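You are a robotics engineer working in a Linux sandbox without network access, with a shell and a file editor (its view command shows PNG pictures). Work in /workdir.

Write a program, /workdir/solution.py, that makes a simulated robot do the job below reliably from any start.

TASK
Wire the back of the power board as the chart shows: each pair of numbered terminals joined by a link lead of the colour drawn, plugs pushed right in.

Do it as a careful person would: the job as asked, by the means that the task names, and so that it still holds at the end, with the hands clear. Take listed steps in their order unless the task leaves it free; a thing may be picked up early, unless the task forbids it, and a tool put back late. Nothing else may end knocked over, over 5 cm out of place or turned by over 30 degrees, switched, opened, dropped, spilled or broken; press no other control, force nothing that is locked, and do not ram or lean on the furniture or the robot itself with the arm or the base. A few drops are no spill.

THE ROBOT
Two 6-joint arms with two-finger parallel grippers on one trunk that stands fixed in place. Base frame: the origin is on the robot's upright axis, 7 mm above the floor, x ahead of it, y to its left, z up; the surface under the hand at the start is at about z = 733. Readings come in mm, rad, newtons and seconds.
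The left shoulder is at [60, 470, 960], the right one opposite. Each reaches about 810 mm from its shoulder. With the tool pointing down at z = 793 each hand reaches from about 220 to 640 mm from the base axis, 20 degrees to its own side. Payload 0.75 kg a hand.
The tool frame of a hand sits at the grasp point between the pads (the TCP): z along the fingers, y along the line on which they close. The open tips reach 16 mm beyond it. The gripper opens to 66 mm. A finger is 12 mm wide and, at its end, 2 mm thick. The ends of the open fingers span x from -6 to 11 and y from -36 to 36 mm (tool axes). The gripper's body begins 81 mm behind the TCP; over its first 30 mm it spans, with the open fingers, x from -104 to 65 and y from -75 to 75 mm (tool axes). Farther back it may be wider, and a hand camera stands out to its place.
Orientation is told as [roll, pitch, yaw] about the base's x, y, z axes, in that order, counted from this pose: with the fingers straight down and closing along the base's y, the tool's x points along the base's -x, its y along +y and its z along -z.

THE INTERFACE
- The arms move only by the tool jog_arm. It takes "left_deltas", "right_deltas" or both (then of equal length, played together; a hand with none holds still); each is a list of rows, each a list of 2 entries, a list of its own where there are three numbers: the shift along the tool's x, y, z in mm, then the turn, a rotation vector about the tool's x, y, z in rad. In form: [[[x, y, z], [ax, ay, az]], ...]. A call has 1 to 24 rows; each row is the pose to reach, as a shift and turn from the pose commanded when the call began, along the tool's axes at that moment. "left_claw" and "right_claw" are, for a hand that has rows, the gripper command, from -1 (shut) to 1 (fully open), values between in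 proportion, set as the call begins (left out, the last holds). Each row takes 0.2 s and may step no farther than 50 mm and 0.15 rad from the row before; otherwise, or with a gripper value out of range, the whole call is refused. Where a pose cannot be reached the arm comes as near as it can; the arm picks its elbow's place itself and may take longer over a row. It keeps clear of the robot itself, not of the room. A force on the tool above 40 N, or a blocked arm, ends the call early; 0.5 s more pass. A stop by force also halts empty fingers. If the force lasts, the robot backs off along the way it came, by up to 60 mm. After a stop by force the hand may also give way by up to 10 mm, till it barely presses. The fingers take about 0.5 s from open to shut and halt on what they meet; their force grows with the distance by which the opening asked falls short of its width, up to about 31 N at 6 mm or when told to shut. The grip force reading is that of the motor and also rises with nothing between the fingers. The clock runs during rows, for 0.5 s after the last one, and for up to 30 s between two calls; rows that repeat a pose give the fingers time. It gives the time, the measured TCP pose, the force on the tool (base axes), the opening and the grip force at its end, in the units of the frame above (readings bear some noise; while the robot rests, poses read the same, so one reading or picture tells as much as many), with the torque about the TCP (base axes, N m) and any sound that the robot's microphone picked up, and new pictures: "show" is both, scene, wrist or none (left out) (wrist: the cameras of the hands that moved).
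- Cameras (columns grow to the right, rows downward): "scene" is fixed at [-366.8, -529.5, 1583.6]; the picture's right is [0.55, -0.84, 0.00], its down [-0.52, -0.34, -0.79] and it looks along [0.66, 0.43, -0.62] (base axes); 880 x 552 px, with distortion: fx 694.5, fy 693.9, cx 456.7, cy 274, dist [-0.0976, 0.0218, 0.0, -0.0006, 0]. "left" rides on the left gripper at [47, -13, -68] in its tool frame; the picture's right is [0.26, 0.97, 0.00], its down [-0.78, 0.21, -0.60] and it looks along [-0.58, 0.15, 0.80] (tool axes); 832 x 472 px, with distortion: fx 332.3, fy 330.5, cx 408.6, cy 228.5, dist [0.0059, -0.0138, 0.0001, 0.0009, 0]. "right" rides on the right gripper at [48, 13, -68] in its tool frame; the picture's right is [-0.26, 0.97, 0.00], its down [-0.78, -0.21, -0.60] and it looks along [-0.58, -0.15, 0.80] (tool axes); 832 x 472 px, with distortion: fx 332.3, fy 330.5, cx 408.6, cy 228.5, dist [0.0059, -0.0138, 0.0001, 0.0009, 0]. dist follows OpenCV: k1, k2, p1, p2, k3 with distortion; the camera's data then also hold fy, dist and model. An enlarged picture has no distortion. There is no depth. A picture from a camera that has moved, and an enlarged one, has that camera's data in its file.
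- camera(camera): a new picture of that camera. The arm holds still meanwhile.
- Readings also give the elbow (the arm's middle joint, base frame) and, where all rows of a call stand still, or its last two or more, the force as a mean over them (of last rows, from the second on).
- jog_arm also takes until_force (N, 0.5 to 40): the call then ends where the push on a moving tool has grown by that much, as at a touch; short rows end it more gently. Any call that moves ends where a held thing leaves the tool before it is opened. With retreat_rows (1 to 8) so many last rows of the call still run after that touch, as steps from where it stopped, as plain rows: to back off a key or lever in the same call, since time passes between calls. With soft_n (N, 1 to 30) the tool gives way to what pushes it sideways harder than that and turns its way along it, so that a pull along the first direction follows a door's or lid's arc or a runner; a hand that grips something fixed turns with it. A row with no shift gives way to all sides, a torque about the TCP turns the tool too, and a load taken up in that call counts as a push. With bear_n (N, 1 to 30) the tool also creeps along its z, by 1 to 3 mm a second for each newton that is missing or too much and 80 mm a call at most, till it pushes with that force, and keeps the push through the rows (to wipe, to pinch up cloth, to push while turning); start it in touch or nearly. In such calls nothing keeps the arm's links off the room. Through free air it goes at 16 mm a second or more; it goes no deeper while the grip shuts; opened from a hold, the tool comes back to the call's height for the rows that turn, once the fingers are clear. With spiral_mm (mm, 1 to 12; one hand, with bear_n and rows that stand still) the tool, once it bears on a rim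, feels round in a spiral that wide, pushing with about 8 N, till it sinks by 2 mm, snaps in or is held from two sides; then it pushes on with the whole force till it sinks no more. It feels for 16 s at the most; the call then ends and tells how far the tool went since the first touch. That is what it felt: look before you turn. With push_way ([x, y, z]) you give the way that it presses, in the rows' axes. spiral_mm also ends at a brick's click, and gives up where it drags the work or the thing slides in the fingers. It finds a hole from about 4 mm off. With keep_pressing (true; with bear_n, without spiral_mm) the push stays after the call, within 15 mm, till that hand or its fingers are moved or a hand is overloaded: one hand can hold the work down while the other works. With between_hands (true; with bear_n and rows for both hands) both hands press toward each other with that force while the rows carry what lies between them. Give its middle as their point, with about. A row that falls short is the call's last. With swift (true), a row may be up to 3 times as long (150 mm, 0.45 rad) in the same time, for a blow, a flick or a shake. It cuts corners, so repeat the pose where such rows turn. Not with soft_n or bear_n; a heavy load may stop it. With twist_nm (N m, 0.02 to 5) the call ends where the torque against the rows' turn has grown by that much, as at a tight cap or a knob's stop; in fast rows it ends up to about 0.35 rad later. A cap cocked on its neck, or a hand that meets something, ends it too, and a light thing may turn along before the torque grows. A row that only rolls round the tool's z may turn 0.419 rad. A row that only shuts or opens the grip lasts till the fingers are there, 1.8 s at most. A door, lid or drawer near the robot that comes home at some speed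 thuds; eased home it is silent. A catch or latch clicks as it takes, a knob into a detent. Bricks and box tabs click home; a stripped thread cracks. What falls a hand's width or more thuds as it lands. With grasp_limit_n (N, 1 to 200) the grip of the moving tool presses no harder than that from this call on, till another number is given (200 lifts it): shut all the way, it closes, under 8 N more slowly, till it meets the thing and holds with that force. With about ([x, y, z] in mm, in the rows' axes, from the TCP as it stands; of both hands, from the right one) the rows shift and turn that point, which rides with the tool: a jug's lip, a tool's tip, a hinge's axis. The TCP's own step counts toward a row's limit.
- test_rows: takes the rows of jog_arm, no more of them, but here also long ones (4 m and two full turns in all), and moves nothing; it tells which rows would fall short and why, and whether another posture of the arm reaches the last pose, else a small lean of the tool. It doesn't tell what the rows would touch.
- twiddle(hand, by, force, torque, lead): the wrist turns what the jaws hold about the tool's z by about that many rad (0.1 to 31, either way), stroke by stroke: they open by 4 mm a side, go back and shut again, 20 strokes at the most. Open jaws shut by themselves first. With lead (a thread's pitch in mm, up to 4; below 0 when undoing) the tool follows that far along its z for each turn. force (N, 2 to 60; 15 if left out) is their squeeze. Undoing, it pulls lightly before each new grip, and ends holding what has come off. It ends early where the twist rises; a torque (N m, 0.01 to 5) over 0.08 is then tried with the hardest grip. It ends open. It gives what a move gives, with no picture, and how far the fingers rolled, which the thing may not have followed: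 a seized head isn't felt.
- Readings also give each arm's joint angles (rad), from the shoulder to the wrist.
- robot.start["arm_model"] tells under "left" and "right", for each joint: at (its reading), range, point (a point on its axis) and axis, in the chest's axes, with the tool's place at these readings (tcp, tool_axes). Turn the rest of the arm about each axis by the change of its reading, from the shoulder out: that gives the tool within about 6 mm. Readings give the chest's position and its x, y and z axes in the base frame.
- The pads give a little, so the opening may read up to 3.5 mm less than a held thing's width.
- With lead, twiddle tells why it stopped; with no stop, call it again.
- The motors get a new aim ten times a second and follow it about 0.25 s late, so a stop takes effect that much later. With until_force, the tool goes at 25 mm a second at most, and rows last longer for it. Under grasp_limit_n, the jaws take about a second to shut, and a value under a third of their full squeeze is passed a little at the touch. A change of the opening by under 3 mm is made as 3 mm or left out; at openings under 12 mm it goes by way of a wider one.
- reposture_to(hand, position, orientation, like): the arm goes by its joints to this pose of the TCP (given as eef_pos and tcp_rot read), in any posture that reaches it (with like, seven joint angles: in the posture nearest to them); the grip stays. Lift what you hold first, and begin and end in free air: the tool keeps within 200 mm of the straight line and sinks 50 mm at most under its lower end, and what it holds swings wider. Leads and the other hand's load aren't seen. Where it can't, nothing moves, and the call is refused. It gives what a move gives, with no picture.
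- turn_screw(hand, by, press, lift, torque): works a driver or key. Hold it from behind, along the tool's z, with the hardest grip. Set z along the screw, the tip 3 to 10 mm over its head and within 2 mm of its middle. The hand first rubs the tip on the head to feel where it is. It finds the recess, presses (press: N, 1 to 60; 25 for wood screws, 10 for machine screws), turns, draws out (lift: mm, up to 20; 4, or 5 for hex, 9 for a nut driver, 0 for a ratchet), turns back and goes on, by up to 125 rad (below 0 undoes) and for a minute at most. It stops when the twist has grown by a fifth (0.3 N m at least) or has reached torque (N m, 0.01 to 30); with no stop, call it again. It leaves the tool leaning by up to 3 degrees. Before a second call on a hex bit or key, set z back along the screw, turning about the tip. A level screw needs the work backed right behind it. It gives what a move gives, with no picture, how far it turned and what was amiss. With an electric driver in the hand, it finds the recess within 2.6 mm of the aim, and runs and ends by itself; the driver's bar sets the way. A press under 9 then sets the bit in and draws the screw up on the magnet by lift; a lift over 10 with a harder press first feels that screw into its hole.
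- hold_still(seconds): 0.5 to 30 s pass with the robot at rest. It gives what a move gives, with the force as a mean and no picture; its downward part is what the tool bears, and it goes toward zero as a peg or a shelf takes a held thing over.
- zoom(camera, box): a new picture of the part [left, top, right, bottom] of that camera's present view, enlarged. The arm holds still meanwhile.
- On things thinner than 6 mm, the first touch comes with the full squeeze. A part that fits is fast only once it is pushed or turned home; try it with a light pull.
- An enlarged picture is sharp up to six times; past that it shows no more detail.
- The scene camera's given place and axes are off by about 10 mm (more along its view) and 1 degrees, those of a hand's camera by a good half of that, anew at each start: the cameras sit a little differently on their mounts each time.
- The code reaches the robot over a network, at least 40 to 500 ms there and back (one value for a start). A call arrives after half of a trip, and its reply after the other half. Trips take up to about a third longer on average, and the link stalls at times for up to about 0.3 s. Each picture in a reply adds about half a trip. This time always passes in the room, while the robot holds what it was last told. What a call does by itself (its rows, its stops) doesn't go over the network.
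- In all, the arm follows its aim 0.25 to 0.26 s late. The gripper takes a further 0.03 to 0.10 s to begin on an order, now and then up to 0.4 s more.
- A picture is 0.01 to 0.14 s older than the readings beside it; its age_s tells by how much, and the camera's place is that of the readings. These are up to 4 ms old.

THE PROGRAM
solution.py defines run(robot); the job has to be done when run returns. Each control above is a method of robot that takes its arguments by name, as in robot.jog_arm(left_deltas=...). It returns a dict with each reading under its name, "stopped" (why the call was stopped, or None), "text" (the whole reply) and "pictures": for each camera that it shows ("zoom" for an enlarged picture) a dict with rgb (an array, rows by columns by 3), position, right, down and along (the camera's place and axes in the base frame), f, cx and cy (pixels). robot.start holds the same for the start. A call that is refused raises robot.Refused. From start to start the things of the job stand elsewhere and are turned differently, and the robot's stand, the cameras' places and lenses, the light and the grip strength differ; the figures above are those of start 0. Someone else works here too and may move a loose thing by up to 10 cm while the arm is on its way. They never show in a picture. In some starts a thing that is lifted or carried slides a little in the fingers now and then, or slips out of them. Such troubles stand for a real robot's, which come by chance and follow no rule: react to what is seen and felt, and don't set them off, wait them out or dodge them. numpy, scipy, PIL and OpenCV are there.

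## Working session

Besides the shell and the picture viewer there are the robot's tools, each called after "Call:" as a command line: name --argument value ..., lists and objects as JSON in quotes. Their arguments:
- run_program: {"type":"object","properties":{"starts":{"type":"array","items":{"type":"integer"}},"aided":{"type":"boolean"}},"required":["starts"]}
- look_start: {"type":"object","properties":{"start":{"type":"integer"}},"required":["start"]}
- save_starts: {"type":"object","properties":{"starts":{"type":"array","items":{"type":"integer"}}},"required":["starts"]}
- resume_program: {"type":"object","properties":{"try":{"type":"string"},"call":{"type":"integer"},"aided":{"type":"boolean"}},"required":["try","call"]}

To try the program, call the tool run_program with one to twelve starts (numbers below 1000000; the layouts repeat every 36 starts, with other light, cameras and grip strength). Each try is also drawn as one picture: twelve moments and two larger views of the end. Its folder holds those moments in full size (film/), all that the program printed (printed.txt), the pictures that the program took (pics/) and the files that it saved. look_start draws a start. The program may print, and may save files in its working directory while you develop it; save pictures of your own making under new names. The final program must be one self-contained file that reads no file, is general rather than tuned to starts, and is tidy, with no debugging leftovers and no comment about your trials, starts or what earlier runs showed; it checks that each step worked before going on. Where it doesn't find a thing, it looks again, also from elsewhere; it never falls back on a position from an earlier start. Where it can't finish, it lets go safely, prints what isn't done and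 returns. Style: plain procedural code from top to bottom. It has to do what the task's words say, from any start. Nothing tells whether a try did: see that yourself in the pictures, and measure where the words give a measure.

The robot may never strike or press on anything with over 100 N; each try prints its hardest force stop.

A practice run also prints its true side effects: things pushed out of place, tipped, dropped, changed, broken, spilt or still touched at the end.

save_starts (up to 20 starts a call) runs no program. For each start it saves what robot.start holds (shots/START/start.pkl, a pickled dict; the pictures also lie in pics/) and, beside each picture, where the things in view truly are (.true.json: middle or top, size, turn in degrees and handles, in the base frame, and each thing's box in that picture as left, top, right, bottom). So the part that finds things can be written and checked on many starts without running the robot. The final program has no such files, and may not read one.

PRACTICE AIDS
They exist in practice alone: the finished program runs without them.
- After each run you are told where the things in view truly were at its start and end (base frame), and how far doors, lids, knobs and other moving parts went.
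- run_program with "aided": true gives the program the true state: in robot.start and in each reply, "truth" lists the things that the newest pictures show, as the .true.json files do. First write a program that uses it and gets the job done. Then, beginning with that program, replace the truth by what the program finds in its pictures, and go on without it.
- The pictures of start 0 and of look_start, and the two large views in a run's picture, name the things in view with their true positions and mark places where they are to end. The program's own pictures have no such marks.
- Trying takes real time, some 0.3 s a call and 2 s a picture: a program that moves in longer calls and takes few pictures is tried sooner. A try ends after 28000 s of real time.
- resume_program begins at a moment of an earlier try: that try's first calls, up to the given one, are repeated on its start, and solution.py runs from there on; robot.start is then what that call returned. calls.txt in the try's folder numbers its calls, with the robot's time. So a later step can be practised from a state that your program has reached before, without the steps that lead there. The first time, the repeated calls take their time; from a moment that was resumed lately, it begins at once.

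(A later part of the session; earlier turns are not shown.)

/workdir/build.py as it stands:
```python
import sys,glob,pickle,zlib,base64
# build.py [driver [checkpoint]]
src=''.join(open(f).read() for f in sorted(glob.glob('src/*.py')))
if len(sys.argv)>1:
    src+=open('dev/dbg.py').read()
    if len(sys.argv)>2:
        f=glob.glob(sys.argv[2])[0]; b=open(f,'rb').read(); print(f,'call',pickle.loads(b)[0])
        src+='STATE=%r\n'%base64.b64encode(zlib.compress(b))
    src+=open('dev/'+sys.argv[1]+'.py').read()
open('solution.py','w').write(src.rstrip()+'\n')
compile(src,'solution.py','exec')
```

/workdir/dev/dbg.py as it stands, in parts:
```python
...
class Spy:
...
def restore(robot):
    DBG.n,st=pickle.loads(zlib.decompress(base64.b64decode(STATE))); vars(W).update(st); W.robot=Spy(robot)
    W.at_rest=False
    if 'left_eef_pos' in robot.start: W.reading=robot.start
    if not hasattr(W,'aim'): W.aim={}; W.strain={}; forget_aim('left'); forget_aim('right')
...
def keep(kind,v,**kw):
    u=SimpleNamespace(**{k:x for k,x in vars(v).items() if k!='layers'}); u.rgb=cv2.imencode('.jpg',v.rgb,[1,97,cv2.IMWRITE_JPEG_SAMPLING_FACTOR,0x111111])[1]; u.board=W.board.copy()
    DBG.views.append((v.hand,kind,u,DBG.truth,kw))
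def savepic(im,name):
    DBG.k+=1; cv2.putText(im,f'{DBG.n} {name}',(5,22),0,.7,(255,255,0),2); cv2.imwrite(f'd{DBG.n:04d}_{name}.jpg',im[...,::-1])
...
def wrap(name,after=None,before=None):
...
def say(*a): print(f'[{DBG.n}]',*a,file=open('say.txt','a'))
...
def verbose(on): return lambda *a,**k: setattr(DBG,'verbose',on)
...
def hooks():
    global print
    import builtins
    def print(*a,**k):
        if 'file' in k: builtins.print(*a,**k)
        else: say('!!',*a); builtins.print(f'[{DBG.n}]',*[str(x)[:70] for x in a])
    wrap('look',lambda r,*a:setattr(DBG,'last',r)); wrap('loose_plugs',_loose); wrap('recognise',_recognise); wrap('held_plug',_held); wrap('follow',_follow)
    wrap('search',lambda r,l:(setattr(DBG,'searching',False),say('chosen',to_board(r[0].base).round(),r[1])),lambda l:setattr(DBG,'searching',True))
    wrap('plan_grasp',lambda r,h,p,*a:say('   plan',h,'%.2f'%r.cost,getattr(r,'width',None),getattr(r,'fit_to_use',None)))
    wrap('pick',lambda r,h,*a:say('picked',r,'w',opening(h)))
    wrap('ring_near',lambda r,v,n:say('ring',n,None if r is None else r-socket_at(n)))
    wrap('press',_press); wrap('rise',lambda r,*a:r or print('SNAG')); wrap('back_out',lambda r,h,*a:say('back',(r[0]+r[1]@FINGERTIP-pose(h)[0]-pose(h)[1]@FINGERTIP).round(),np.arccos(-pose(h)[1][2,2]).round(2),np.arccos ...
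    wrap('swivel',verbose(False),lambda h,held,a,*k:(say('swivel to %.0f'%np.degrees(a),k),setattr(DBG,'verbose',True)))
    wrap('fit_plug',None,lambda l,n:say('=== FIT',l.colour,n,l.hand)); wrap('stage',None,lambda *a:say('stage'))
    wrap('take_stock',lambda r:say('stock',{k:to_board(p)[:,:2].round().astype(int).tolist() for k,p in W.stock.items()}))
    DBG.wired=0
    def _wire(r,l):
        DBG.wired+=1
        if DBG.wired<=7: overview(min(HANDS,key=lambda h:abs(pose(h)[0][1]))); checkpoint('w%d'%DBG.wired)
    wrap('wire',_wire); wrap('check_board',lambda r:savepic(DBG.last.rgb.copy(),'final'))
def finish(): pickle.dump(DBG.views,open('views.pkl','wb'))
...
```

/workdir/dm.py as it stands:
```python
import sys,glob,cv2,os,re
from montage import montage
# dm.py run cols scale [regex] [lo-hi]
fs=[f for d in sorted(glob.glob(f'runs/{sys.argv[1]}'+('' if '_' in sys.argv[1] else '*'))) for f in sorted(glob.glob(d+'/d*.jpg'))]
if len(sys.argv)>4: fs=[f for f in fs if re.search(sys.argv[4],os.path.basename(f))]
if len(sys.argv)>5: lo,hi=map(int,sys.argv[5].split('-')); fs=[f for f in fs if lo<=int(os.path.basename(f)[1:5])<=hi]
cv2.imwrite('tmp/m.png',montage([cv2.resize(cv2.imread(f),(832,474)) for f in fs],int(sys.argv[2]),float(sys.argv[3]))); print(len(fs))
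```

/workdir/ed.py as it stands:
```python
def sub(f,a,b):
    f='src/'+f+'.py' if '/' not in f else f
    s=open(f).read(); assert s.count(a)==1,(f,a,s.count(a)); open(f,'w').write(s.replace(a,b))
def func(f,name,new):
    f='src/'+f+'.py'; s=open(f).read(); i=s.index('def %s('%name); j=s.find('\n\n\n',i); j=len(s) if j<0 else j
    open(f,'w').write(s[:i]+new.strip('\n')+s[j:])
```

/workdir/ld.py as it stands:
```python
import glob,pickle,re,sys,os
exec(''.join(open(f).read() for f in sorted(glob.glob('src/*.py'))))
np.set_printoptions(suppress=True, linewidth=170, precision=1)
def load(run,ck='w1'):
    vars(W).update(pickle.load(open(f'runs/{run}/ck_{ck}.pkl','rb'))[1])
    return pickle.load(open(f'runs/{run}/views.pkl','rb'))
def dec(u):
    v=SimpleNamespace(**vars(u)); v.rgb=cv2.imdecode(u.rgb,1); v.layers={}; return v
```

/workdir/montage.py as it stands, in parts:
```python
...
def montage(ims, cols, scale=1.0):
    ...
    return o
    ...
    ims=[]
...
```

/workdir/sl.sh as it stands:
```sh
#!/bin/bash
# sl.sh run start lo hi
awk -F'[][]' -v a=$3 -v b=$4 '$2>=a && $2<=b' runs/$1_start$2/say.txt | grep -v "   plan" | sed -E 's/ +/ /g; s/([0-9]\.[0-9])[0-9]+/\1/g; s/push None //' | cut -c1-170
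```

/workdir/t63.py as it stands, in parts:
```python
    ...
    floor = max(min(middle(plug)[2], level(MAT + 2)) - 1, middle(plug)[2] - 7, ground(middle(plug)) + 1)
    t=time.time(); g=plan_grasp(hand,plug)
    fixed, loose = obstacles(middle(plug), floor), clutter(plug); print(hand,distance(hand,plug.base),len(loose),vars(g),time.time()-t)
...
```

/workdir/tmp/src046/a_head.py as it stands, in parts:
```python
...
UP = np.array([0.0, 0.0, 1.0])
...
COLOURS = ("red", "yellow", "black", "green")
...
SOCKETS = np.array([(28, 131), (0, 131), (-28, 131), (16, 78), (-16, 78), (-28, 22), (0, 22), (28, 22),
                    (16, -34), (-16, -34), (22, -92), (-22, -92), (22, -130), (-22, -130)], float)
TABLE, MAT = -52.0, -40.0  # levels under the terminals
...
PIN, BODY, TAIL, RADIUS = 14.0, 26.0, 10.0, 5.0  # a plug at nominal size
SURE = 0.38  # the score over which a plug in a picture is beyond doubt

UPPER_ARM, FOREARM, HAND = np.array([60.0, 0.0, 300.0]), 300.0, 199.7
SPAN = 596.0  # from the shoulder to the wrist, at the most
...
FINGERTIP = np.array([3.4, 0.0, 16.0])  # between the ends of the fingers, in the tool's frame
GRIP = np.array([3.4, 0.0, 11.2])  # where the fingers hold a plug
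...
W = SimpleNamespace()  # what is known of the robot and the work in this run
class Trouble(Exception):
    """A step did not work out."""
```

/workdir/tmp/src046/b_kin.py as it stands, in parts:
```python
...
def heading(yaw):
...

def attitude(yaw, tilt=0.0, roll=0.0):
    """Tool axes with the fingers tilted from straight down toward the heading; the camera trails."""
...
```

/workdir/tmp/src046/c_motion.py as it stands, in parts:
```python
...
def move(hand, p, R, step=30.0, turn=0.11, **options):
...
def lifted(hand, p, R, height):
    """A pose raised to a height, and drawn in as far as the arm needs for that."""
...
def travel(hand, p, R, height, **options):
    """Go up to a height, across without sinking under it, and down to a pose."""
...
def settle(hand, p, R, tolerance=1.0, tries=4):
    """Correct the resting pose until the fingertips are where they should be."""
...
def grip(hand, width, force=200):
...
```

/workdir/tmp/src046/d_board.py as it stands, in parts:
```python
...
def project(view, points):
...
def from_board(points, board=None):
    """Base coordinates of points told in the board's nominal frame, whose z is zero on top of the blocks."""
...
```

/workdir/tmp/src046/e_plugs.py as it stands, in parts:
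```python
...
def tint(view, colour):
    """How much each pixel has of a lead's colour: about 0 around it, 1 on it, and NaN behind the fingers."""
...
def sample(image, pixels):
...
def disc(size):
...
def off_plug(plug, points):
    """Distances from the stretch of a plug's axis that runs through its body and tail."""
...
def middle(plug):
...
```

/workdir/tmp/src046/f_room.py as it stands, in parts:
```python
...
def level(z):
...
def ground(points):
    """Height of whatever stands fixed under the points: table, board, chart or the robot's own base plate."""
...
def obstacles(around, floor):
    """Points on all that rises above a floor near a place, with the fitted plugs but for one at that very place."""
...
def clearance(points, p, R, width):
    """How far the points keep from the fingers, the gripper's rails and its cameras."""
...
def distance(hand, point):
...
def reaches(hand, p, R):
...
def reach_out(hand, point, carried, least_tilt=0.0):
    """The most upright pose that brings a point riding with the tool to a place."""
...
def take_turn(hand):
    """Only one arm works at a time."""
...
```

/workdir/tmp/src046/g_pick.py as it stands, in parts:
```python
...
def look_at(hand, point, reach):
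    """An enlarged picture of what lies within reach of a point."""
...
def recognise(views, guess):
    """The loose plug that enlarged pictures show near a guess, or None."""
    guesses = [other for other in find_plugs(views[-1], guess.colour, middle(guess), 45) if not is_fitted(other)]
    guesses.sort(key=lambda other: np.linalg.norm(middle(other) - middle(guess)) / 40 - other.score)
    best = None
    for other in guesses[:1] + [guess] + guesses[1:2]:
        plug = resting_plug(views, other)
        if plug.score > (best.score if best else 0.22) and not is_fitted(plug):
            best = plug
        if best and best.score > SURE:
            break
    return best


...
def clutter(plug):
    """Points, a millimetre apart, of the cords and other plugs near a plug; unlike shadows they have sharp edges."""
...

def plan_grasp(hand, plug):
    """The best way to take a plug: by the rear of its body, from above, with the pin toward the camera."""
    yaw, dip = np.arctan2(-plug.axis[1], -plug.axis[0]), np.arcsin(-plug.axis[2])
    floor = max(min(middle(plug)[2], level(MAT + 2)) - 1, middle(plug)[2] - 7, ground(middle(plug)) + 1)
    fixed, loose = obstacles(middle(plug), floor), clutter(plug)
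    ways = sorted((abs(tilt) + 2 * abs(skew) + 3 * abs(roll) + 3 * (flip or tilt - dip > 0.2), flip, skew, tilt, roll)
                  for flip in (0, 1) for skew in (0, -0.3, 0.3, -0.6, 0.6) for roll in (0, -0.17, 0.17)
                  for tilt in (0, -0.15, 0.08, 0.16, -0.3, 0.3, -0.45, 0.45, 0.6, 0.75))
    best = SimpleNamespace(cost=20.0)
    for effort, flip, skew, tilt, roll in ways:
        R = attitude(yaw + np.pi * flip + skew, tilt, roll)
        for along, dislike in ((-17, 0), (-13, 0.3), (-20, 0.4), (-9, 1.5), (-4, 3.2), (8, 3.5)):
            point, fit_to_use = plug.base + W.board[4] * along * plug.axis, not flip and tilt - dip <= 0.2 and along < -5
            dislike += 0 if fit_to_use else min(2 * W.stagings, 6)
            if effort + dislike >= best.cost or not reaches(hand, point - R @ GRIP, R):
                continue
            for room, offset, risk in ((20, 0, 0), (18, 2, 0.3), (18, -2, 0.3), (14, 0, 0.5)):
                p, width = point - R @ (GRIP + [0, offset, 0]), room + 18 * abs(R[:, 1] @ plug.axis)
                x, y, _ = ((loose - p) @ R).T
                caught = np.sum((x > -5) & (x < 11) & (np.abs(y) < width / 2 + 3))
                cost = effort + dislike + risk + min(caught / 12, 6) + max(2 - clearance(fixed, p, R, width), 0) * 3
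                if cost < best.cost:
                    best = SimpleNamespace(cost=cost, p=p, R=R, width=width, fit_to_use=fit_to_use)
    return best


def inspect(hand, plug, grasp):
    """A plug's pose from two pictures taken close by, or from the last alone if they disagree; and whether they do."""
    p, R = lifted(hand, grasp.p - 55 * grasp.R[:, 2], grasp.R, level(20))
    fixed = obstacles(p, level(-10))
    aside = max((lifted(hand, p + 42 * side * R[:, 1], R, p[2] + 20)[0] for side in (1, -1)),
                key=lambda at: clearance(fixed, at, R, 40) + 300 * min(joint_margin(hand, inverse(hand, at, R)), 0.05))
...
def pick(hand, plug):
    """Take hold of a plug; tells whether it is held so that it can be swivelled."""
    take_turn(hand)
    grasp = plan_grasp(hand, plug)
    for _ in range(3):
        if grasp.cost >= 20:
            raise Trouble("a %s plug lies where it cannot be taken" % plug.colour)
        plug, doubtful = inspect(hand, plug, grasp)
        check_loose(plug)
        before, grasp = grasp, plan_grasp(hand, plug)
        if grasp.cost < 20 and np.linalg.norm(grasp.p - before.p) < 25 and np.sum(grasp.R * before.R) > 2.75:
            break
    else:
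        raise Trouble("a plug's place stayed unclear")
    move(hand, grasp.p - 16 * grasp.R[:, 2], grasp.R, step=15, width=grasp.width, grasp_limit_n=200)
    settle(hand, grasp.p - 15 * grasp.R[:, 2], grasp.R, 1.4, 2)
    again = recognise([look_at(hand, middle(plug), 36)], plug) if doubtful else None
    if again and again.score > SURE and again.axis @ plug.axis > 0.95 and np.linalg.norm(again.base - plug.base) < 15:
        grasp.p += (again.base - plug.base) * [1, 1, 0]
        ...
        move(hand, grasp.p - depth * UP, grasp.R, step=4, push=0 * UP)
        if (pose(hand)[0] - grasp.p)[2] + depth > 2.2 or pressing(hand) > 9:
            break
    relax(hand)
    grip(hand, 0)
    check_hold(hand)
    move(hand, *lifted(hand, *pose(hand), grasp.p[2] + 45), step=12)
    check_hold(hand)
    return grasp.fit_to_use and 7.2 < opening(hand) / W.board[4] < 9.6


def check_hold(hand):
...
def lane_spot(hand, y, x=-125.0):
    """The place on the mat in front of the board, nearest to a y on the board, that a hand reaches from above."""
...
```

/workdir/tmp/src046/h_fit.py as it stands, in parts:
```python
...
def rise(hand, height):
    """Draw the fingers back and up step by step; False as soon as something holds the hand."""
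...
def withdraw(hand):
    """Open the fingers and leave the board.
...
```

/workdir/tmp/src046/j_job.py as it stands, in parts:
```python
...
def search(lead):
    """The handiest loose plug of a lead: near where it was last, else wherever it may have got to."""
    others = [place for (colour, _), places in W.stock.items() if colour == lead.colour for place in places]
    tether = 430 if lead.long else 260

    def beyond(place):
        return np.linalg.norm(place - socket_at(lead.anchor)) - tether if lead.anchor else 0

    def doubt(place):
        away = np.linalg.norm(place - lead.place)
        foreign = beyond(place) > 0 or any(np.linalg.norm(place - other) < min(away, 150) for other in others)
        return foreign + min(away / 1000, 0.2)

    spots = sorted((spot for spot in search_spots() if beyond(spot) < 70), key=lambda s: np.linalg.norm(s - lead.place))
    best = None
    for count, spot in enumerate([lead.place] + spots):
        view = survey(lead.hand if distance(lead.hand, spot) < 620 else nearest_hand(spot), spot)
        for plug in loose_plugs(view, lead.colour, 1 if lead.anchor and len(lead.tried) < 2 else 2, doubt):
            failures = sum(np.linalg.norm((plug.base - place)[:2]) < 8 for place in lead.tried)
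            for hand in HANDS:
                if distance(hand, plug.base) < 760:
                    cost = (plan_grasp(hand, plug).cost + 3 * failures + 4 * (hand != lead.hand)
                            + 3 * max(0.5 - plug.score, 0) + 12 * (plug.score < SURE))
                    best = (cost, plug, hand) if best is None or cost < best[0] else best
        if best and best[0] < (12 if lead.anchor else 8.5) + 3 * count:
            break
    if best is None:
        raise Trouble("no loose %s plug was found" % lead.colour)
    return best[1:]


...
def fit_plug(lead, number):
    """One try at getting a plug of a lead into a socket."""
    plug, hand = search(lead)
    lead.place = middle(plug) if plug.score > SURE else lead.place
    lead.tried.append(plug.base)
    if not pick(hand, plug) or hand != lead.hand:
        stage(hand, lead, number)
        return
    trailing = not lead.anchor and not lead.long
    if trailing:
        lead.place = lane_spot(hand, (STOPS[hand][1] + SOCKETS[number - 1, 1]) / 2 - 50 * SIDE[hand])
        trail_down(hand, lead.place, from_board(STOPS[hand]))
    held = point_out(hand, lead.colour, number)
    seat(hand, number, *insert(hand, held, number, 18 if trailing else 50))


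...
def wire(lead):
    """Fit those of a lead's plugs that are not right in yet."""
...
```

```bash
cd /workdir; cat > /tmp/e1.py <<'EOF'
from ed import *
func('g_pick','plan_grasp','''
def plan_grasp(hand, plug):
    """The best way to take a plug: by the rear of its body, from above, with the pin toward the camera.

    Where there is no room for that, any hold will do to lay it elsewhere first.
    """
    yaw, dip = np.arctan2(-plug.axis[1], -plug.axis[0]), np.arcsin(-plug.axis[2])
    floor = max(min(middle(plug)[2], level(MAT + 2)) - 1, middle(plug)[2] - 7, ground(middle(plug)) + 1)
    fixed, loose = obstacles(middle(plug), floor), clutter(plug)
    ways = sorted((abs(tilt) + 2 * abs(skew) + 3 * abs(roll) + 3 * (flip or tilt - dip > 0.2), flip, skew, tilt, roll)
                  for flip in (0, 1) for skew in (0, -0.3, 0.3, -0.6, 0.6) for roll in (0, -0.17, 0.17, -0.45, 0.45)
                  for tilt in (0, -0.15, 0.08, 0.16, -0.3, 0.3, -0.45, 0.45, 0.6, 0.75))
    best = SimpleNamespace(cost=HOPELESS)
    for effort, flip, skew, tilt, roll in ways:
        R = attitude(yaw + np.pi * flip + skew, tilt, roll)
        for along, dislike in ((-17, 0), (-13, 0.3), (-20, 0.4), (-9, 1.5), (-4, 3.2), (7.5, 4)):
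            point, usable = plug.base + W.board[4] * along * plug.axis, not flip and tilt - dip <= 0.2 and along < -5
            dislike += 0 if usable else min(2 * W.stagings, 6)
            if effort + dislike >= best.cost or not reaches(hand, point - R @ GRIP, R):
                continue
            for room, offset, risk in ((10, 0, 0), (8, 2, 0.3), (8, -2, 0.3), (4, 0, 0.5)):
                p = point - R @ (GRIP + [0, offset, 0])
                width = (2 * RADIUS if along < 0 else 4) + room + 18 * abs(R[:, 1] @ plug.axis)
                x, y, _ = ((loose - p) @ R).T
                caught = np.sum((x > -5) & (x < 11) & (np.abs(y) < width / 2 + 3))
                cost = (effort + dislike + risk + min(caught / 12, 6) + max(width * abs(roll) - 4.5, 0)
                        + 3 * max(2 - clearance(fixed, p, R, width), 0))
                if cost < best.cost:
                    best = SimpleNamespace(cost=cost, p=p, R=R, width=width, usable=usable)
    return best
''')
sub('g_pick','grasp.cost >= 20','grasp.cost >= HOPELESS')
sub('g_pick','if grasp.cost < 20 and np.linalg.norm(grasp.p - before.p) < 25 and','if grasp.cost < HOPELESS and np.linalg.norm(grasp.p - before.p) < 25 and')
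sub('g_pick','grasp.fit_to_use','grasp.usable')
sub('a_head','''is beyond doubt
''','''is beyond doubt
HOPELESS = 20.0  # the cost from which a grasp is not tried
''')
sub('j_job','''    best = None
    for count''','''    choices = []
    for count''')
sub('j_job','''                    cost = (plan_grasp(hand, plug).cost + 3 * failures + 4 * (hand != lead.hand)
                            + 3 * max(0.5 - plug.score, 0) + 12 * (plug.score < SURE))
                    best = (cost, plug, hand) if best is None or cost < best[0] else best
        if best and best[0] < (12 if lead.anchor else 8.5) + 3 * count:
            break
    if best is None:
        raise Trouble("no loose %s plug was found" % lead.colour)
    return best[1:]
''','''                    cost, unsure = plan_grasp(hand, plug).cost, plug.score < SURE
                    last_resort = unsure or cost >= HOPELESS or failures > 2
                    cost += 3 * failures + 4 * (hand != lead.hand) + 3 * max(0.5 - plug.score, 0) + 12 * unsure
                    choices.append((last_resort, cost, plug, hand))
        choices.sort(key=lambda choice: choice[:2])
        if choices and choices[0][1] < (12 if lead.anchor else 8.5) + 3 * count:
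            break
    if not choices:
        raise Trouble("no loose %s plug was found" % lead.colour)
    return choices[0][2:]
''')
sub('dev/dbg.py',"'fit_to_use'","'usable'")
EOF
PYTHONPATH=. python3 /tmp/e1.py; OMP_NUM_THREADS=1 python3 t63.py 046_start61 361 w2 | grep -A3 -E "^(left|right)" | cut -c1-200; cat dev/e23.py; grep -n "ck w" runs/046_start61/say.txt; sed -n 748,754p runs/046_start61/calls.txt | cut -c1-100
```

```text
left 679.3342666002659 1195 {'cost': 20.0} 0.20432329177856445
[(-5.6, 1.0, -0.6, 0.5, -0.3, -17.0, 23.0, 256.0), (-6.4, 1.0, -0.3, 0.5, 0.0, -17.0, 17.0, 183.0), (-6.5, 1.0, -0.6, 0.5, 0.0, -17.0, 21.0, 225.0)]
[(-4.8, 1.0, -0.6, 0.5, -0.15, -9.0, 22.0, 215.0), (-5.1, 1.0, -0.6, 0.5, 0.0, -9.0, 21.0, 207.0), (-5.3, 1.0, -0.3, 0.5, 0.16, -9.0, 16.0, 167.0)]
[(-4.3, 1.0, -0.3, 0.5, 0.16, -4.0, 16.0, 146.0), (-4.3, 1.0, -0.6, 0.5, 0.0, -4.0, 21.0, 148.0), (-4.6, 0.0, -0.6, -0.5, 0.16, -4.0, 22.0, 165.0)]
--
right 494.4050808502563 1195 {'cost': np.float64(10.314296670909233), 'p': array([ 396.36, -120.34,  757.74]), 'R': array([[-0.25, -0.84,  0.49],
       [-0.92,  0.36,  0.14],
       [-0.3 , -0.42, -0.86]]), 'width': np.float64(8.777369350717821), 'usable': False} 0.8235702514648438
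[(-5.4, 0.0, -0.6, -0.5, 0.6, -17.0, 25.0, 313.0), (-5.5, 1.0, 0.0, 0.5, -0.15, -17.0, 14.0, 145.0), (-5.6, 1.0, -0.6, 0.5, -0.3, -17.0, 23.0, 256.0)]
def run(robot):
    restore(robot); hooks(); W.pressed=set(W.home); h,N,col='right',9,'yellow'
    for k in HANDS: forget_aim(k)
    seat(h,N,*insert(h,see_held(h,col),N,18)); finish()
145:[238] ck w1
561:[750] ck w2
726:[935] ck w3
856:[1077] ck w4
1022:[1255] ck w5
1175:[1422] ck w6
1316:[1572] ck w7
748 1206.1 s jog_arm
749 1207.3 s hold_still
750 1207.6 s zoom
751 1212.1 s jog_arm
752 1215.4 s jog_arm
753 1216.7 s hold_still
754 1216.9 s zoom
```

```bash
cd /workdir; cat > dev/e24.py <<'EOF'
def run(robot):
    restore(robot); hooks(); W.mishaps=0
    wire(SimpleNamespace(colour='yellow',long=False,ends=[(9,'right'),(8,'right')],place=from_board([-125,-31,-35]))); finish()
EOF
python3 build.py e24 runs/046_start61/ck_w2.pkl
```

```text
runs/046_start61/ck_w2.pkl call 750
```

Call:
resume_program --try "046_start61" --call 750

```text
start 61: the program ran to its end; ended at 2067 s after 500 calls; force stops 0; side effects: none; picture: runs/047_start61/film.png
truly, at the start (base frame, mm): yellow link lead middle [624.0, 431.0, 734.0]; yellow link plug middle [545.0, 418.0, 737.0], turned 117.0 degrees; yellow link plug middle [559.0, 389.0, 737.0], turned 117.0 degrees; green link lead middle [470.0, 223.0, 746.0]; green link plug middle [370.0, 257.0, 748.0], turned 88.0 degrees; green link plug middle [349.0, 235.0, 748.0], turned 86.0 degrees; red link lead middle [467.0, 171.0, 746.0]; red link plug middle [401.0, 196.0, 748.0], turned 85.0 degrees; red link plug middle [394.0, 155.0, 748.0], turned 91.0 degrees; black link lead middle [447.0, 129.0, 747.0]; black link plug middle [327.0, 147.0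, 748.0], turned 68.0 degrees; black link plug middle [358.0, 52.0, 748.0], turned 103.0 degrees; yellow link lead middle [600.0, -624.0, 734.0]; yellow link plug middle [522.0, -612.0, 737.0], turned 117.0 degrees; yellow link plug middle [534.0, -682.0, 737.0], turned 116.0 degrees; black link lead middle [439.0, -325.0, 746.0]
truly, at the end (base frame, mm): yellow link lead middle [624.0, 431.0, 734.0]; yellow link plug middle [545.0, 418.0, 737.0], turned 117.0 degrees; yellow link plug middle [559.0, 389.0, 737.0], turned 117.0 degrees; green link lead middle [470.0, 223.0, 746.0]; green link plug middle [371.0, 257.0, 749.0], turned 88.0 degrees; green link plug middle [349.0, 235.0, 749.0], turned 86.0 degrees; red link lead middle [512.0, -17.0, 850.0]; red link plug middle [492.0, 15.0, 792.0], turned 56.0 degrees; red link plug middle [480.0, -35.0, 792.0], turned 65.0 degrees; black link lead middle [448.0, 128.0, 746.0]; black link plug middle [328.0, 148.0, 749.0], turned 69.0 degrees; black link plug middle [359.0, 52.0, 749.0], turned 105.0 degrees; yellow link lead middle [467.0, -76.0, 804.0]; yellow link plug middle [403.0, -102.0, 750.0], turned 144.0 degrees; yellow link plug middle [478.0, -140.0, 792.0], turned 119.0 degrees; black link lead middle [439.0, -325.0, 746.0]
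[765] Socket 8: the right hand lost its plug
[834] Socket 8: a plug's place stayed unclear
[869] Socket 8: a plug was not where it had been seen
[905] Socket 8: a plug was not where it had been seen
[961] Socket 8: a plug was not where it had been seen
[1009] Socket 8: a plug was not where it had been seen
[1064] Socket 8: a plug was not where it had been seen
[1123] Socket 8: a plug was not where it had been seen
[1179] Socket 8: a plug was not where it had been seen
[1237] Socket 8: a plug was not where it had been seen
```

```bash
cd /workdir; ./sl.sh 047 61 750 770; awk -F'[][]' '$2>770 && $2<840' runs/047_start61/say.txt | grep -v "NONE\|  at " | cut -c1-120 | head -60;  python3 dm.py 047_start61 3 0.5 'trouble|confirm\.|inspect' 750-840
```

```text
[750] === FIT yellow 8 right
[754] confirm yellow [-71.5 -5.1 -31.6] [-0.2 -0.9 -0.2] s73 t77 moved [-2.7 -1.7 2.8] 
[754] survey right yellow [-125. -31. -35.] [([-72, -5], 0.7)]
[754] chosen [-72. -5. -32.] right
[755] at [-120.2 -7.5 16. ] miss [ 0.8 -0.6 0.8] F [1.2, 2.0, 1.8] w 22.8
[758] at [-85.7 -20.2 -4.4] miss [-0.7 -1.2 0.4] F [-3.2, -4.8, 1.8] w 22.8
[760] inspect yellow [-70.1 -4.7 -34.6] [-0.2 -0.9 -0.1] s79 t79 moved [ 1.3 0.3 -2.7] 
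[761] at [-65.4 -15.8 -42.1] miss [0.4 0.3 0.5] F [0.3, 1.7, 1.9] w 9.9
[762] at [-65.7 -16.1 -43.8] miss [-0.3 -0.0 -0.3 ] F [0.0, 0.0, 1.7] w 9.9
[763] at [-58.4 -10.8 -51.4] miss [-0.2 2.9 4.0] push [0. 0. 0.] F [-5.3, -5.7, 9.3] w 9.5
[764] at [-57.6 -9.7 -50.5] miss [0.8 1.1 0.9] push [0. 0. 0.] F [-0.6, 1.2, -0.1] w 9.9
[765] !! Socket 8: the right hand lost its plug
[769] back [0. 0. 0.] 0.5 0.5
[782] === FIT yellow 8 right
[786] confirm yellow [-58.58  -3.92 -65.9 ] [-0.29 -0.96 -0.07] s31 t86 moved [  7.43   2.36 -29.48] 
[792] survey right yellow [-68.   7. -35.] [([-59, -4], 0.32)]
[792]    plan left 13.66 22.514304514992013 False
[792]    plan right 5.69 18.695311750145372 False
[796] confirm yellow [-68.19  -2.81 -30.14] [-0.22 -0.94 -0.27] s55 t74 moved [-1.76  4.04  4.32] 
[796] survey right yellow [-120.   80.  -35.] [([-68, -3], 0.55)]
[796]    plan left 20.00 None None
[796]    plan right 17.37 8.18318195154655 False
[806] survey right yellow [  0.  80. -35.] []
[810] confirm yellow [-53.76   4.19 -62.62] [-0.28 -0.95 -0.13] s30 t82 moved [ 11.24   8.4  -26.38] 
[816] confirm yellow [ 65.08 -19.46 -20.26] [ 0.69  0.18 -0.7 ] s34 t46 moved [-28.13  -5.68  13.66] 
[816] survey right yellow [-120.  -80.  -35.] [([-54, 4], 0.31), ([65, -19], 0.35)]
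[816]    plan left 19.56 17.80258809458863 False
[816]    plan right 7.86 12.499190837157512 False
[816]    plan right 4.30 20.0 True
[816] chosen [-68.  -3. -30.] right
[816]    plan right 17.37 8.18318195154655 False
[822] inspect yellow [-65.12  -4.19 -36.07] [-0.26 -0.95 -0.18] s62 t80 moved [ 2.86 -1.38 -5.61] 
[822]    plan right 4.50 8.000000000000002 False
[828] inspect yellow [-67.75  -5.06 -31.38] [-0.21 -0.92 -0.32] s33 t71 moved [-2.51 -0.76  4.43] 
[828] confirm yellow [-60.29   9.86 -74.41] [-0.23 -0.92 -0.33] s29 t71 moved [  4.93  13.15 -36.24] 
[828]    plan right 17.03 8.21248338806201 False
[834] inspect yellow [-65.42  -4.31 -35.82] [-0.27 -0.95 -0.18] s64 t80 moved [ 2.22  0.65 -4.2 ] 
[834]    plan right 4.50 8.0 False
[834] !! Socket 8: a plug's place stayed unclear
[837] back [-0.  0. -0.] 0.53 0.53
12
```

View /workdir/tmp/m.png

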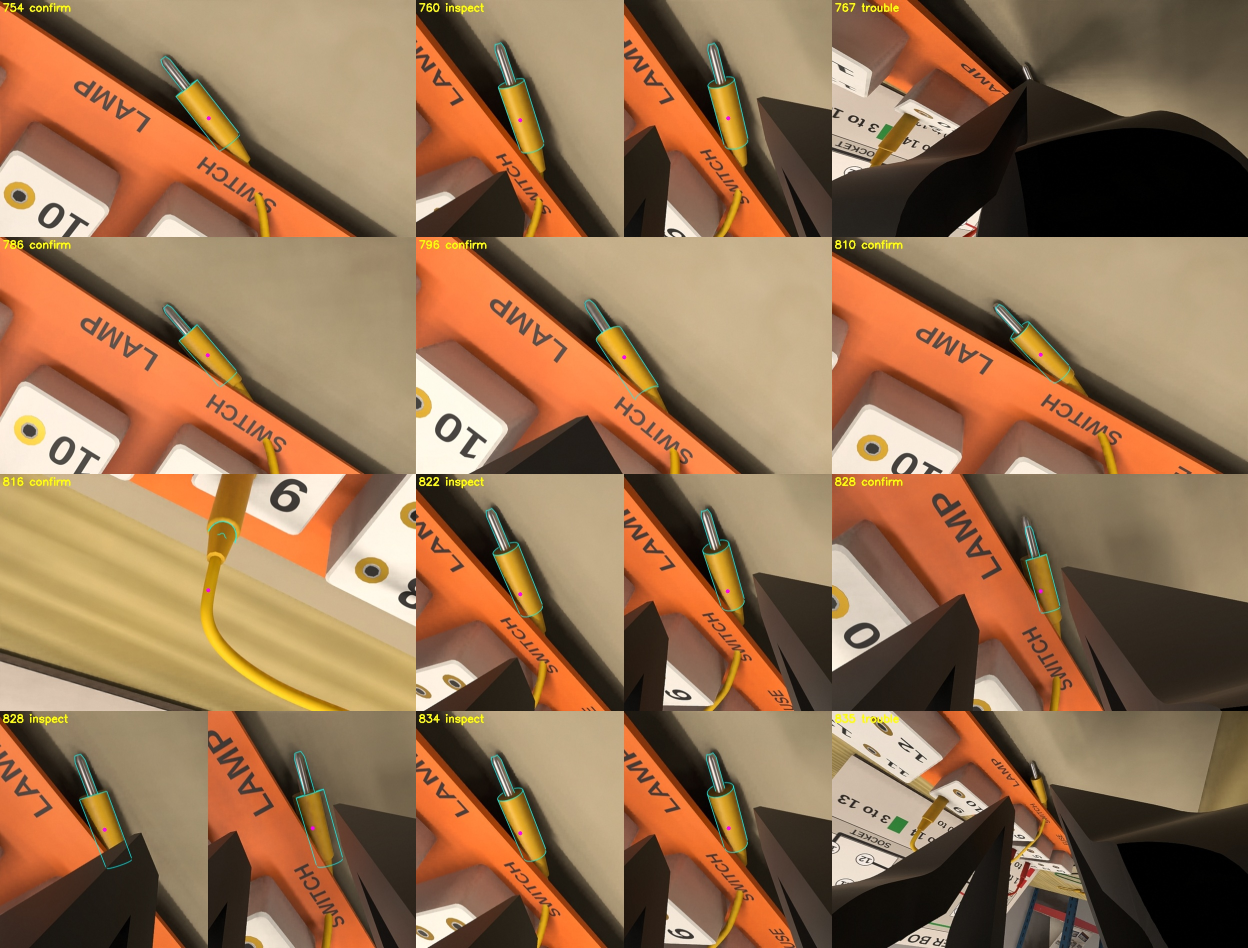

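```bash
cd /workdir; python3 - <<'EOF'
import glob,re,collections
rows=[]
for f in sorted(glob.glob('runs/04[56]_*/say.txt')+glob.glob('runs/039_*/say.txt')):
    inpick=False; cost=None; pos=None
    for l in open(f):
        if ' chosen ' in l: inpick=True; cost=None
        elif inpick and '   plan' in l: cost=float(l.split()[3]); us=l.split()[-1]
        elif inpick and ' inspect ' in l: pos=re.sub(' +',' ',l[:60])
        elif inpick and (' picked ' in l or '!!' in l):
            inpick=False
            if cost is not None: rows.append((cost,us,f.split('/')[1],re.sub(r'Socket \d+: ','',l.strip()),pos))
print(len(rows))
for lo,hi in((0,1),(1,3),(3,5),(5,7),(7,10),(10,14),(14,19.9)):
    r=[x for x in rows if lo<=x[0]<hi]; print(lo,hi,len(r),collections.Counter(' '.join(x[3].split()[1:3]) if 'picked' in x[3] else x[3][-14:] for x in r))
for x in rows:
    if 7<=x[0]<20 : print(x)
EOF
```

```text
745
0 1 567 Counter({'picked True': 532, ' had been seen': 31, ' lost its plug': 4})
1 3 96 Counter({'picked True': 82, ' had been seen': 12, 'picked False': 1, 'e measured one': 1})
3 5 45 Counter({'picked True': 17, ' had been seen': 13, 'picked False': 12, 'stayed unclear': 2, ' lost its plug': 1})
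5 7 24 Counter({'picked False': 9, ' had been seen': 6, 'picked True': 6, ' lost its plug': 2, 'stayed unclear': 1})
7 10 3 Counter({' had been seen': 2, 'picked True': 1})
10 14 1 Counter({'picked True': 1})
14 19.9 1 Counter({'picked True': 1})
(9.51, 'False', '039_start1', '[1381] !! a plug was not where it had been seen', '[1381] inspect NONE yellow [56. 22. -6.] 0.41\n')
(9.51, 'False', '039_start1', '[1418] !! a plug was not where it had been seen', '[1418] inspect NONE yellow [56. 22. -6.] 0.39\n')
(14.2, 'True', '045_start18', '[1706] picked True w 8.1', '[1700] inspect black [-74.32 -98.17 -35.74] [ 0.11 -0.98 -0.')
(13.6, 'True', '045_start18', '[2075] picked True w 8.1', '[2069] inspect black [-73.11 -98.57 -36.5 ] [ 0.16 -0.97 -0.')
(7.21, 'True', '045_start18', '[2144] picked True w 7.8', '[2137] inspect black [ -76.58 -100.19 -35.26] [ 0.07 -0.97 ')
```

```bash
cd /workdir; cat > /tmp/e1.py <<'EOF'
from ed import *
func('g_pick','plan_grasp','''
def plan_grasp(hand, plug):
    """The best way to take a plug: by the rear of its body, from above, with the pin toward the camera.

    Where there is no room for that, any hold will do to lay it elsewhere first.
    """
    yaw, dip = np.arctan2(-plug.axis[1], -plug.axis[0]), np.arcsin(-plug.axis[2])
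    floor = max(min(middle(plug)[2], level(MAT + 2)) - 1, middle(plug)[2] - 7, ground(middle(plug)) + 1)
    fixed, loose = obstacles(middle(plug), floor), clutter(plug)
    ways = sorted((abs(tilt) + 2 * abs(skew) + 3 * abs(roll) + 3 * (flip or tilt - dip > 0.2), flip, skew, tilt, roll)
                  for flip in (0, 1) for skew in (0, -0.3, 0.3, -0.6, 0.6) for roll in (0, -0.17, 0.17)
                  for tilt in (0, -0.15, 0.08, 0.16, -0.3, 0.3, -0.45, 0.45, 0.6, 0.75))
    best = SimpleNamespace(cost=HOPELESS)
    for effort, flip, skew, tilt, roll in ways:
        R = attitude(yaw + np.pi * flip + skew, tilt, roll)
        for along, dislike in ((-17, 0), (-13, 0.3), (-20, 0.4), (-9, 1.5), (-4, 3.2), (8, 3.5)):
            point, usable = plug.base + W.board[4] * along * plug.axis, not flip and tilt - dip <= 0.2 and along < -5
            dislike += 0 if usable else min(2 * W.stagings, 6)
            if effort + dislike >= best.cost or not reaches(hand, point - R @ GRIP, R):
                continue
            for room, offset, risk in ((20, 0, 0), (18, 2, 0.3), (18, -2, 0.3), (14, 0, 0.5)):
                p, width = point - R @ (GRIP + [0, offset, 0]), room + 18 * abs(R[:, 1] @ plug.axis)
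                cost = effort + dislike + risk + hindrance(fixed, loose, p, R, width)
                if cost < best.cost:
                    best = SimpleNamespace(cost=cost, p=p, R=R, width=width, usable=usable)
    return best
''')
sub('g_pick','def plan_grasp(','''def hindrance(fixed, loose, p, R, width):
    """The cost of a grasp that comes too near to fixed points or gets loose ones between the fingers."""
    x, y, _ = ((loose - p) @ R).T
    caught = np.sum((x > -5) & (x < 11) & (np.abs(y) < width / 2 + 3))
    return min(caught / 12, 6) + 3 * max(2 - clearance(fixed, p, R, width), 0)


def plan_grasp(''')
open('src/g_pick.py','a').write('''def find_cords(hand, around):
    """By colour, the points near a place that pictures from three sides all show as cord."""
    points = around + np.mgrid[-45:46:1.5, -45:46:1.5, -20:50:2].reshape(3, -1, 35).T
    cords = {colour: points[..., 2] > ground(points.reshape(-1, 3)).reshape(35, -1) for colour in COLOURS}
    p, R = reach_out(hand, np.r_[around[:2], level(70)], FINGERTIP + [25, 0, 0], -0.2)
    for aside in ([0, -45, 0], [-35, 0, 0], [0, 45, 0]):
        travel(hand, *lifted(hand, p + R @ aside, R, level(85)), level(85), width=66)
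        view = look_at(hand, around, 55)
        millimetre = view.K[0, 0] / np.linalg.norm(around - view.C)
        for colour in COLOURS:
            thin = cv2.morphologyEx(np.nan_to_num(tint(view, colour)), cv2.MORPH_TOPHAT, disc(int(6 * millimetre) | 1))
            shown = np.float32((thin > 0.35) & (tint(view, colour) > 0.6))
            cords[colour] &= sample(cv2.dilate(shown, disc(int(2 * millimetre) | 1)), project(view, points)) > 0.5
    return {colour: points[found] for colour, found in cords.items()}


def tow(hand, plug, spot):
    """Lift a plug that lies out of the fingers' reach by its cord, and lay it at a spot."""
    take_turn(hand)
    tail, plans = plug.base - W.board[4] * (BODY + TAIL) * plug.axis, []
    cords = find_cords(hand, tail - 10 * plug.axis)
    cord, others = cords.pop(plug.colour), np.concatenate(list(cords.values()))
    behind = cord[(off_plug(plug, cord) > 10) & (off_plug(plug, cord) < 55) & ((cord - tail) @ plug.axis < 0)]
    for point in behind[::len(behind) // 50 + 1]:
        piece = cord[np.linalg.norm((cord - point) * [1, 1, 0.5], axis=1) < 8]
        point, (thin, long), ways = piece.mean(0), *np.linalg.eigh(np.cov(piece[:, :2].T, bias=True))
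        way = ways[:, 1] * np.sign(ways[:, 1] @ (point - tail)[:2])
        point[2] = max(point[2] - 2, ground(point) + 4)
        fixed = obstacles(point, max(point[2] - 6, ground(point) + 1))
        for flip, tilt in itertools.product((0, 1), (0, -0.3, 0.3, 0.6)):
            R = attitude(np.arctan2(way[1], way[0]) + np.pi * flip, tilt)
            if long > max(2.5 * thin, 9) and reaches(hand, point - R @ GRIP, R):
                cost = 2 * flip + abs(tilt) + np.linalg.norm(point - tail) / 25
                plans.append((cost + hindrance(fixed, others, point - R @ GRIP, R, 16), point - R @ GRIP, R, flip))
    cost, p, R, flip = min(plans + [(HOPELESS, None, None, 0)], key=lambda plan: plan[0])
    if cost >= HOPELESS:
        raise Trouble("a %s plug lies where it cannot be taken" % plug.colour)
    travel(hand, p - 30 * R[:, 2], R, level(80), width=16, grasp_limit_n=200)
    settle(hand, p - 20 * R[:, 2], R, 1.4, 2)
    move(hand, p, R, step=4, push=0 * UP)
    grip(hand, 0)
    check_hold(hand)
    if not rise(hand, level(95)):
        grip(hand, 24)
        raise Trouble("a cord would not come free")
    travel(hand, *reach_out(hand, spot + 120 * UP, GRIP), level(110))
    check_hold(hand)
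    move(hand, *reach_out(hand, spot + (-35 if flip else 45) * heading(W.board[3]) + 35 * UP, GRIP), step=8)
    withdraw(hand)


''')
sub('j_job','''    """The handiest loose plug of a lead: near where it was last, else wherever it may have got to."""''',
'''    """The handiest loose plug of a lead: near where it was last, else wherever it may have got to.

    Gives the plug, the hand for it, and whether it has to be towed out of where it lies.
    """''')
sub('j_job','''                    last_resort = unsure or cost >= HOPELESS or failures > 2
                    cost += 3 * failures + 4 * (hand != lead.hand) + 3 * max(0.5 - plug.score, 0) + 12 * unsure
                    choices.append((last_resort, cost, plug, hand))
''','''                    stuck = not unsure and distance(hand, plug.base) < 640 and (cost > 15 or failures in (2, 4))
                    cost = ((min(cost, 15) if stuck else cost) + 3 * failures + 4 * (hand != lead.hand)
                            + 3 * max(0.5 - plug.score, 0) + 12 * unsure)
                    choices.append((unsure or failures > 4, cost, plug, hand, stuck))
''')
sub('j_job','''    plug, hand = search(lead)
''','''    plug, hand, stuck = search(lead)
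''')
sub('j_job','''    if not pick(hand, plug) or''','''    if stuck:
        lead.place = lane_spot(hand, SOCKETS[(lead.anchor or number) - 1, 1])
        tow(hand, plug, lead.place)
        return
    if not pick(hand, plug) or''')
sub('dev/dbg.py',"    wrap('take_stock'","    wrap('tow',verbose(False),lambda *a:(print('tow'),setattr(DBG,'verbose',True))); wrap('find_cords',_cords)\n    wrap('take_stock'")
open('dev/dbg.py','a').write('''def _cords(r,h,around):
    v=DBG.last; im=v.rgb.copy()
    for (c,P),col in zip(r.items(),((255,0,255),(0,255,255),(0,0,255),(255,255,255))):
        for u in project(v,P).astype(int): cv2.circle(im,tuple(u),1,col,-1)
    savepic(im,'cords'); keep('cords',v,n=DBG.n,cords=dict(r)); say('cords',{c:len(P) for c,P in r.items()})
''')
EOF
PYTHONPATH=. python3 /tmp/e1.py; sed -i 's/hooks(); W.mishaps=0/hooks(); W.mishaps=22/' dev/e24.py; python3 build.py e24 runs/046_start61/ck_w2.pkl
```

```text
runs/046_start61/ck_w2.pkl call 750
```

Call:
resume_program --try "046_start61" --call 750

```text
start 61: the program crashed; ended at 1366 s after 108 calls; force stops 0; side effects: none; picture: runs/048_start61/film.png
truly, at the start (base frame, mm): yellow link lead middle [624.0, 431.0, 734.0]; yellow link plug middle [545.0, 418.0, 737.0], turned 117.0 degrees; yellow link plug middle [559.0, 389.0, 737.0], turned 117.0 degrees; green link lead middle [470.0, 223.0, 746.0]; green link plug middle [370.0, 257.0, 748.0], turned 88.0 degrees; green link plug middle [349.0, 235.0, 748.0], turned 86.0 degrees; red link lead middle [467.0, 171.0, 746.0]; red link plug middle [401.0, 196.0, 748.0], turned 85.0 degrees; red link plug middle [394.0, 155.0, 748.0], turned 91.0 degrees; black link lead middle [447.0, 129.0, 747.0];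 black link plug middle [327.0, 147.0, 748.0], turned 68.0 degrees; black link plug middle [358.0, 52.0, 748.0], turned 103.0 degrees; yellow link lead middle [600.0, -624.0, 734.0]; yellow link plug middle [522.0, -612.0, 737.0], turned 117.0 degrees; yellow link plug middle [534.0, -682.0, 737.0], turned 116.0 degrees; black link lead middle [439.0, -325.0, 746.0]
truly, at the end (base frame, mm): yellow link lead middle [624.0, 431.0, 734.0]; yellow link plug middle [545.0, 418.0, 737.0], turned 117.0 degrees; yellow link plug middle [559.0, 389.0, 737.0], turned 117.0 degrees; green link lead middle [470.0, 223.0, 746.0]; green link plug middle [370.0, 257.0, 749.0], turned 88.0 degrees; green link plug middle [349.0, 235.0, 749.0], turned 86.0 degrees; red link lead middle [511.0, -17.0, 850.0]; red link plug middle [492.0, 15.0, 792.0], turned 56.0 degrees; red link plug middle [480.0, -35.0, 792.0], turned 65.0 degrees; black link lead middle [448.0, 128.0, 746.0]; black link plug middle [327.0, 148.0, 749.0], turned 69.0 degrees; black link plug middle [358.0, 52.0, 749.0], turned 105.0 degrees; yellow link lead middle [468.0, -76.0, 802.0]; yellow link plug middle [399.0, -102.0, 750.0], turned 140.0 degrees; yellow link plug middle [478.0, -141.0, 792.0], turned 119.0 degrees; black link lead middle [439.0, -325.0, 746.0]
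[762] tow
[771] Socket 8: a yellow plug lies where it cannot be taken
[800] tow
[809] Socket 8: a yellow plug lies where it cannot be taken
[851] Socket 8: a plug was not where it had been seen
Traceback (most recent call last):
  File "solution.py", line 1766, in wire
    fit_plug(lead, number)
    ~~~~~~~~^^^^^^^^^^^^^^
  File "solution.py", line 1892, in g
    r=f(*a,**k)
  File "solution.py", line 1716, in fit_plug
    if not pick(hand, plug) or hand != lead.hand:
           ~~~~^^^^^^^^^^^^
  File "solution.py", line 1892, in g
    r=f(*a,**k)
  File "solution.py", line 1892, in g
    r=f(*a,**k)
  File "solution.py", line 1149, in pick
    plug, doubtful = inspect(hand, plug, grasp)
                     ~~~~~~~^^^^^^^^^^^^^^^^^^^
  File "solution.py", line 1138, in inspect
    raise Trouble("a plug was not where it had been seen")
<run_path>.Trouble: a plug was not where it had been seen

During handling of the above exception, another exception occurred:

Traceback (most recent call last):
  File "solution.py", line 1979, in run
    wire(SimpleNamespace(colour='yellow',long=False,ends=[(9,'right'),(8,'right')],place=from_board([-125,-31,-35]))); finish()
    ~~~~^^^^^^^^^^^^^^^^^^^^^^^^^^^^^^^^^^^^^^^^^^^^^^^^^^^^^^^^^^^^^^^^^^^^^^^^^^^^^^^^^^^^^^^^^^^^^^^^^^^^^^^^^^^^^
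  File "solution.py", line 1892, in g
    r=f(*a,**k)
  File "solution.py", line 1772, in wire
    raise Trouble("too much went wrong")
<run_path>.Trouble: too much went wrong
```

```bash
cd /workdir; grep cords runs/048_start61/say.txt;  python3 dm.py 048_start61 2 0.8 'cords'; ls runs/048_start61/pics | head -20; cat mm.py; python3 - <<'EOF'
import cv2,glob
from montage import montage
fs=sorted(glob.glob('runs/048_start61/pics/*.png'))[6:9]+sorted(glob.glob('runs/048_start61/d*cords.jpg'))[:1]
cv2.imwrite('tmp/m.png',montage([cv2.resize(cv2.imread(f),(832,474)) for f in fs],2,.75))
EOF
```

```text
[771] cords {'red': 0, 'yellow': 756, 'black': 270, 'green': 0}
[809] cords {'red': 0, 'yellow': 763, 'black': 247, 'green': 0}
2
811_zoom.json
811_zoom.png
814_zoom.json
814_zoom.png
815_zoom.json
815_zoom.png
818_zoom.json
818_zoom.png
819_zoom.json
819_zoom.png
822_zoom.json
822_zoom.png
823_zoom.json
823_zoom.png
826_zoom.json
826_zoom.png
829_zoom.json
829_zoom.png
832_zoom.json
832_zoom.png
import sys,glob,cv2
from montage import montage
# mm.py cols scale run_start:call[,call..] ...
fs=[]
for a in sys.argv[3:]:
    r,cs=a.split(':'); r,s=r.split('_')
    for c in cs.split(','):
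        lo,hi=(c.split('-')*2)[:2]
        fs+=[f for f in sorted(glob.glob(f'runs/{int(r):03d}_start{s}/d*.jpg')) if int(lo)<=int(f.split('/')[-1][1:5])<=int(hi)]
cv2.imwrite('tmp/m.png',montage([cv2.resize(cv2.imread(f),(832,474)) for f in fs],int(sys.argv[1]),float(sys.argv[2]))); print(len(fs))
```

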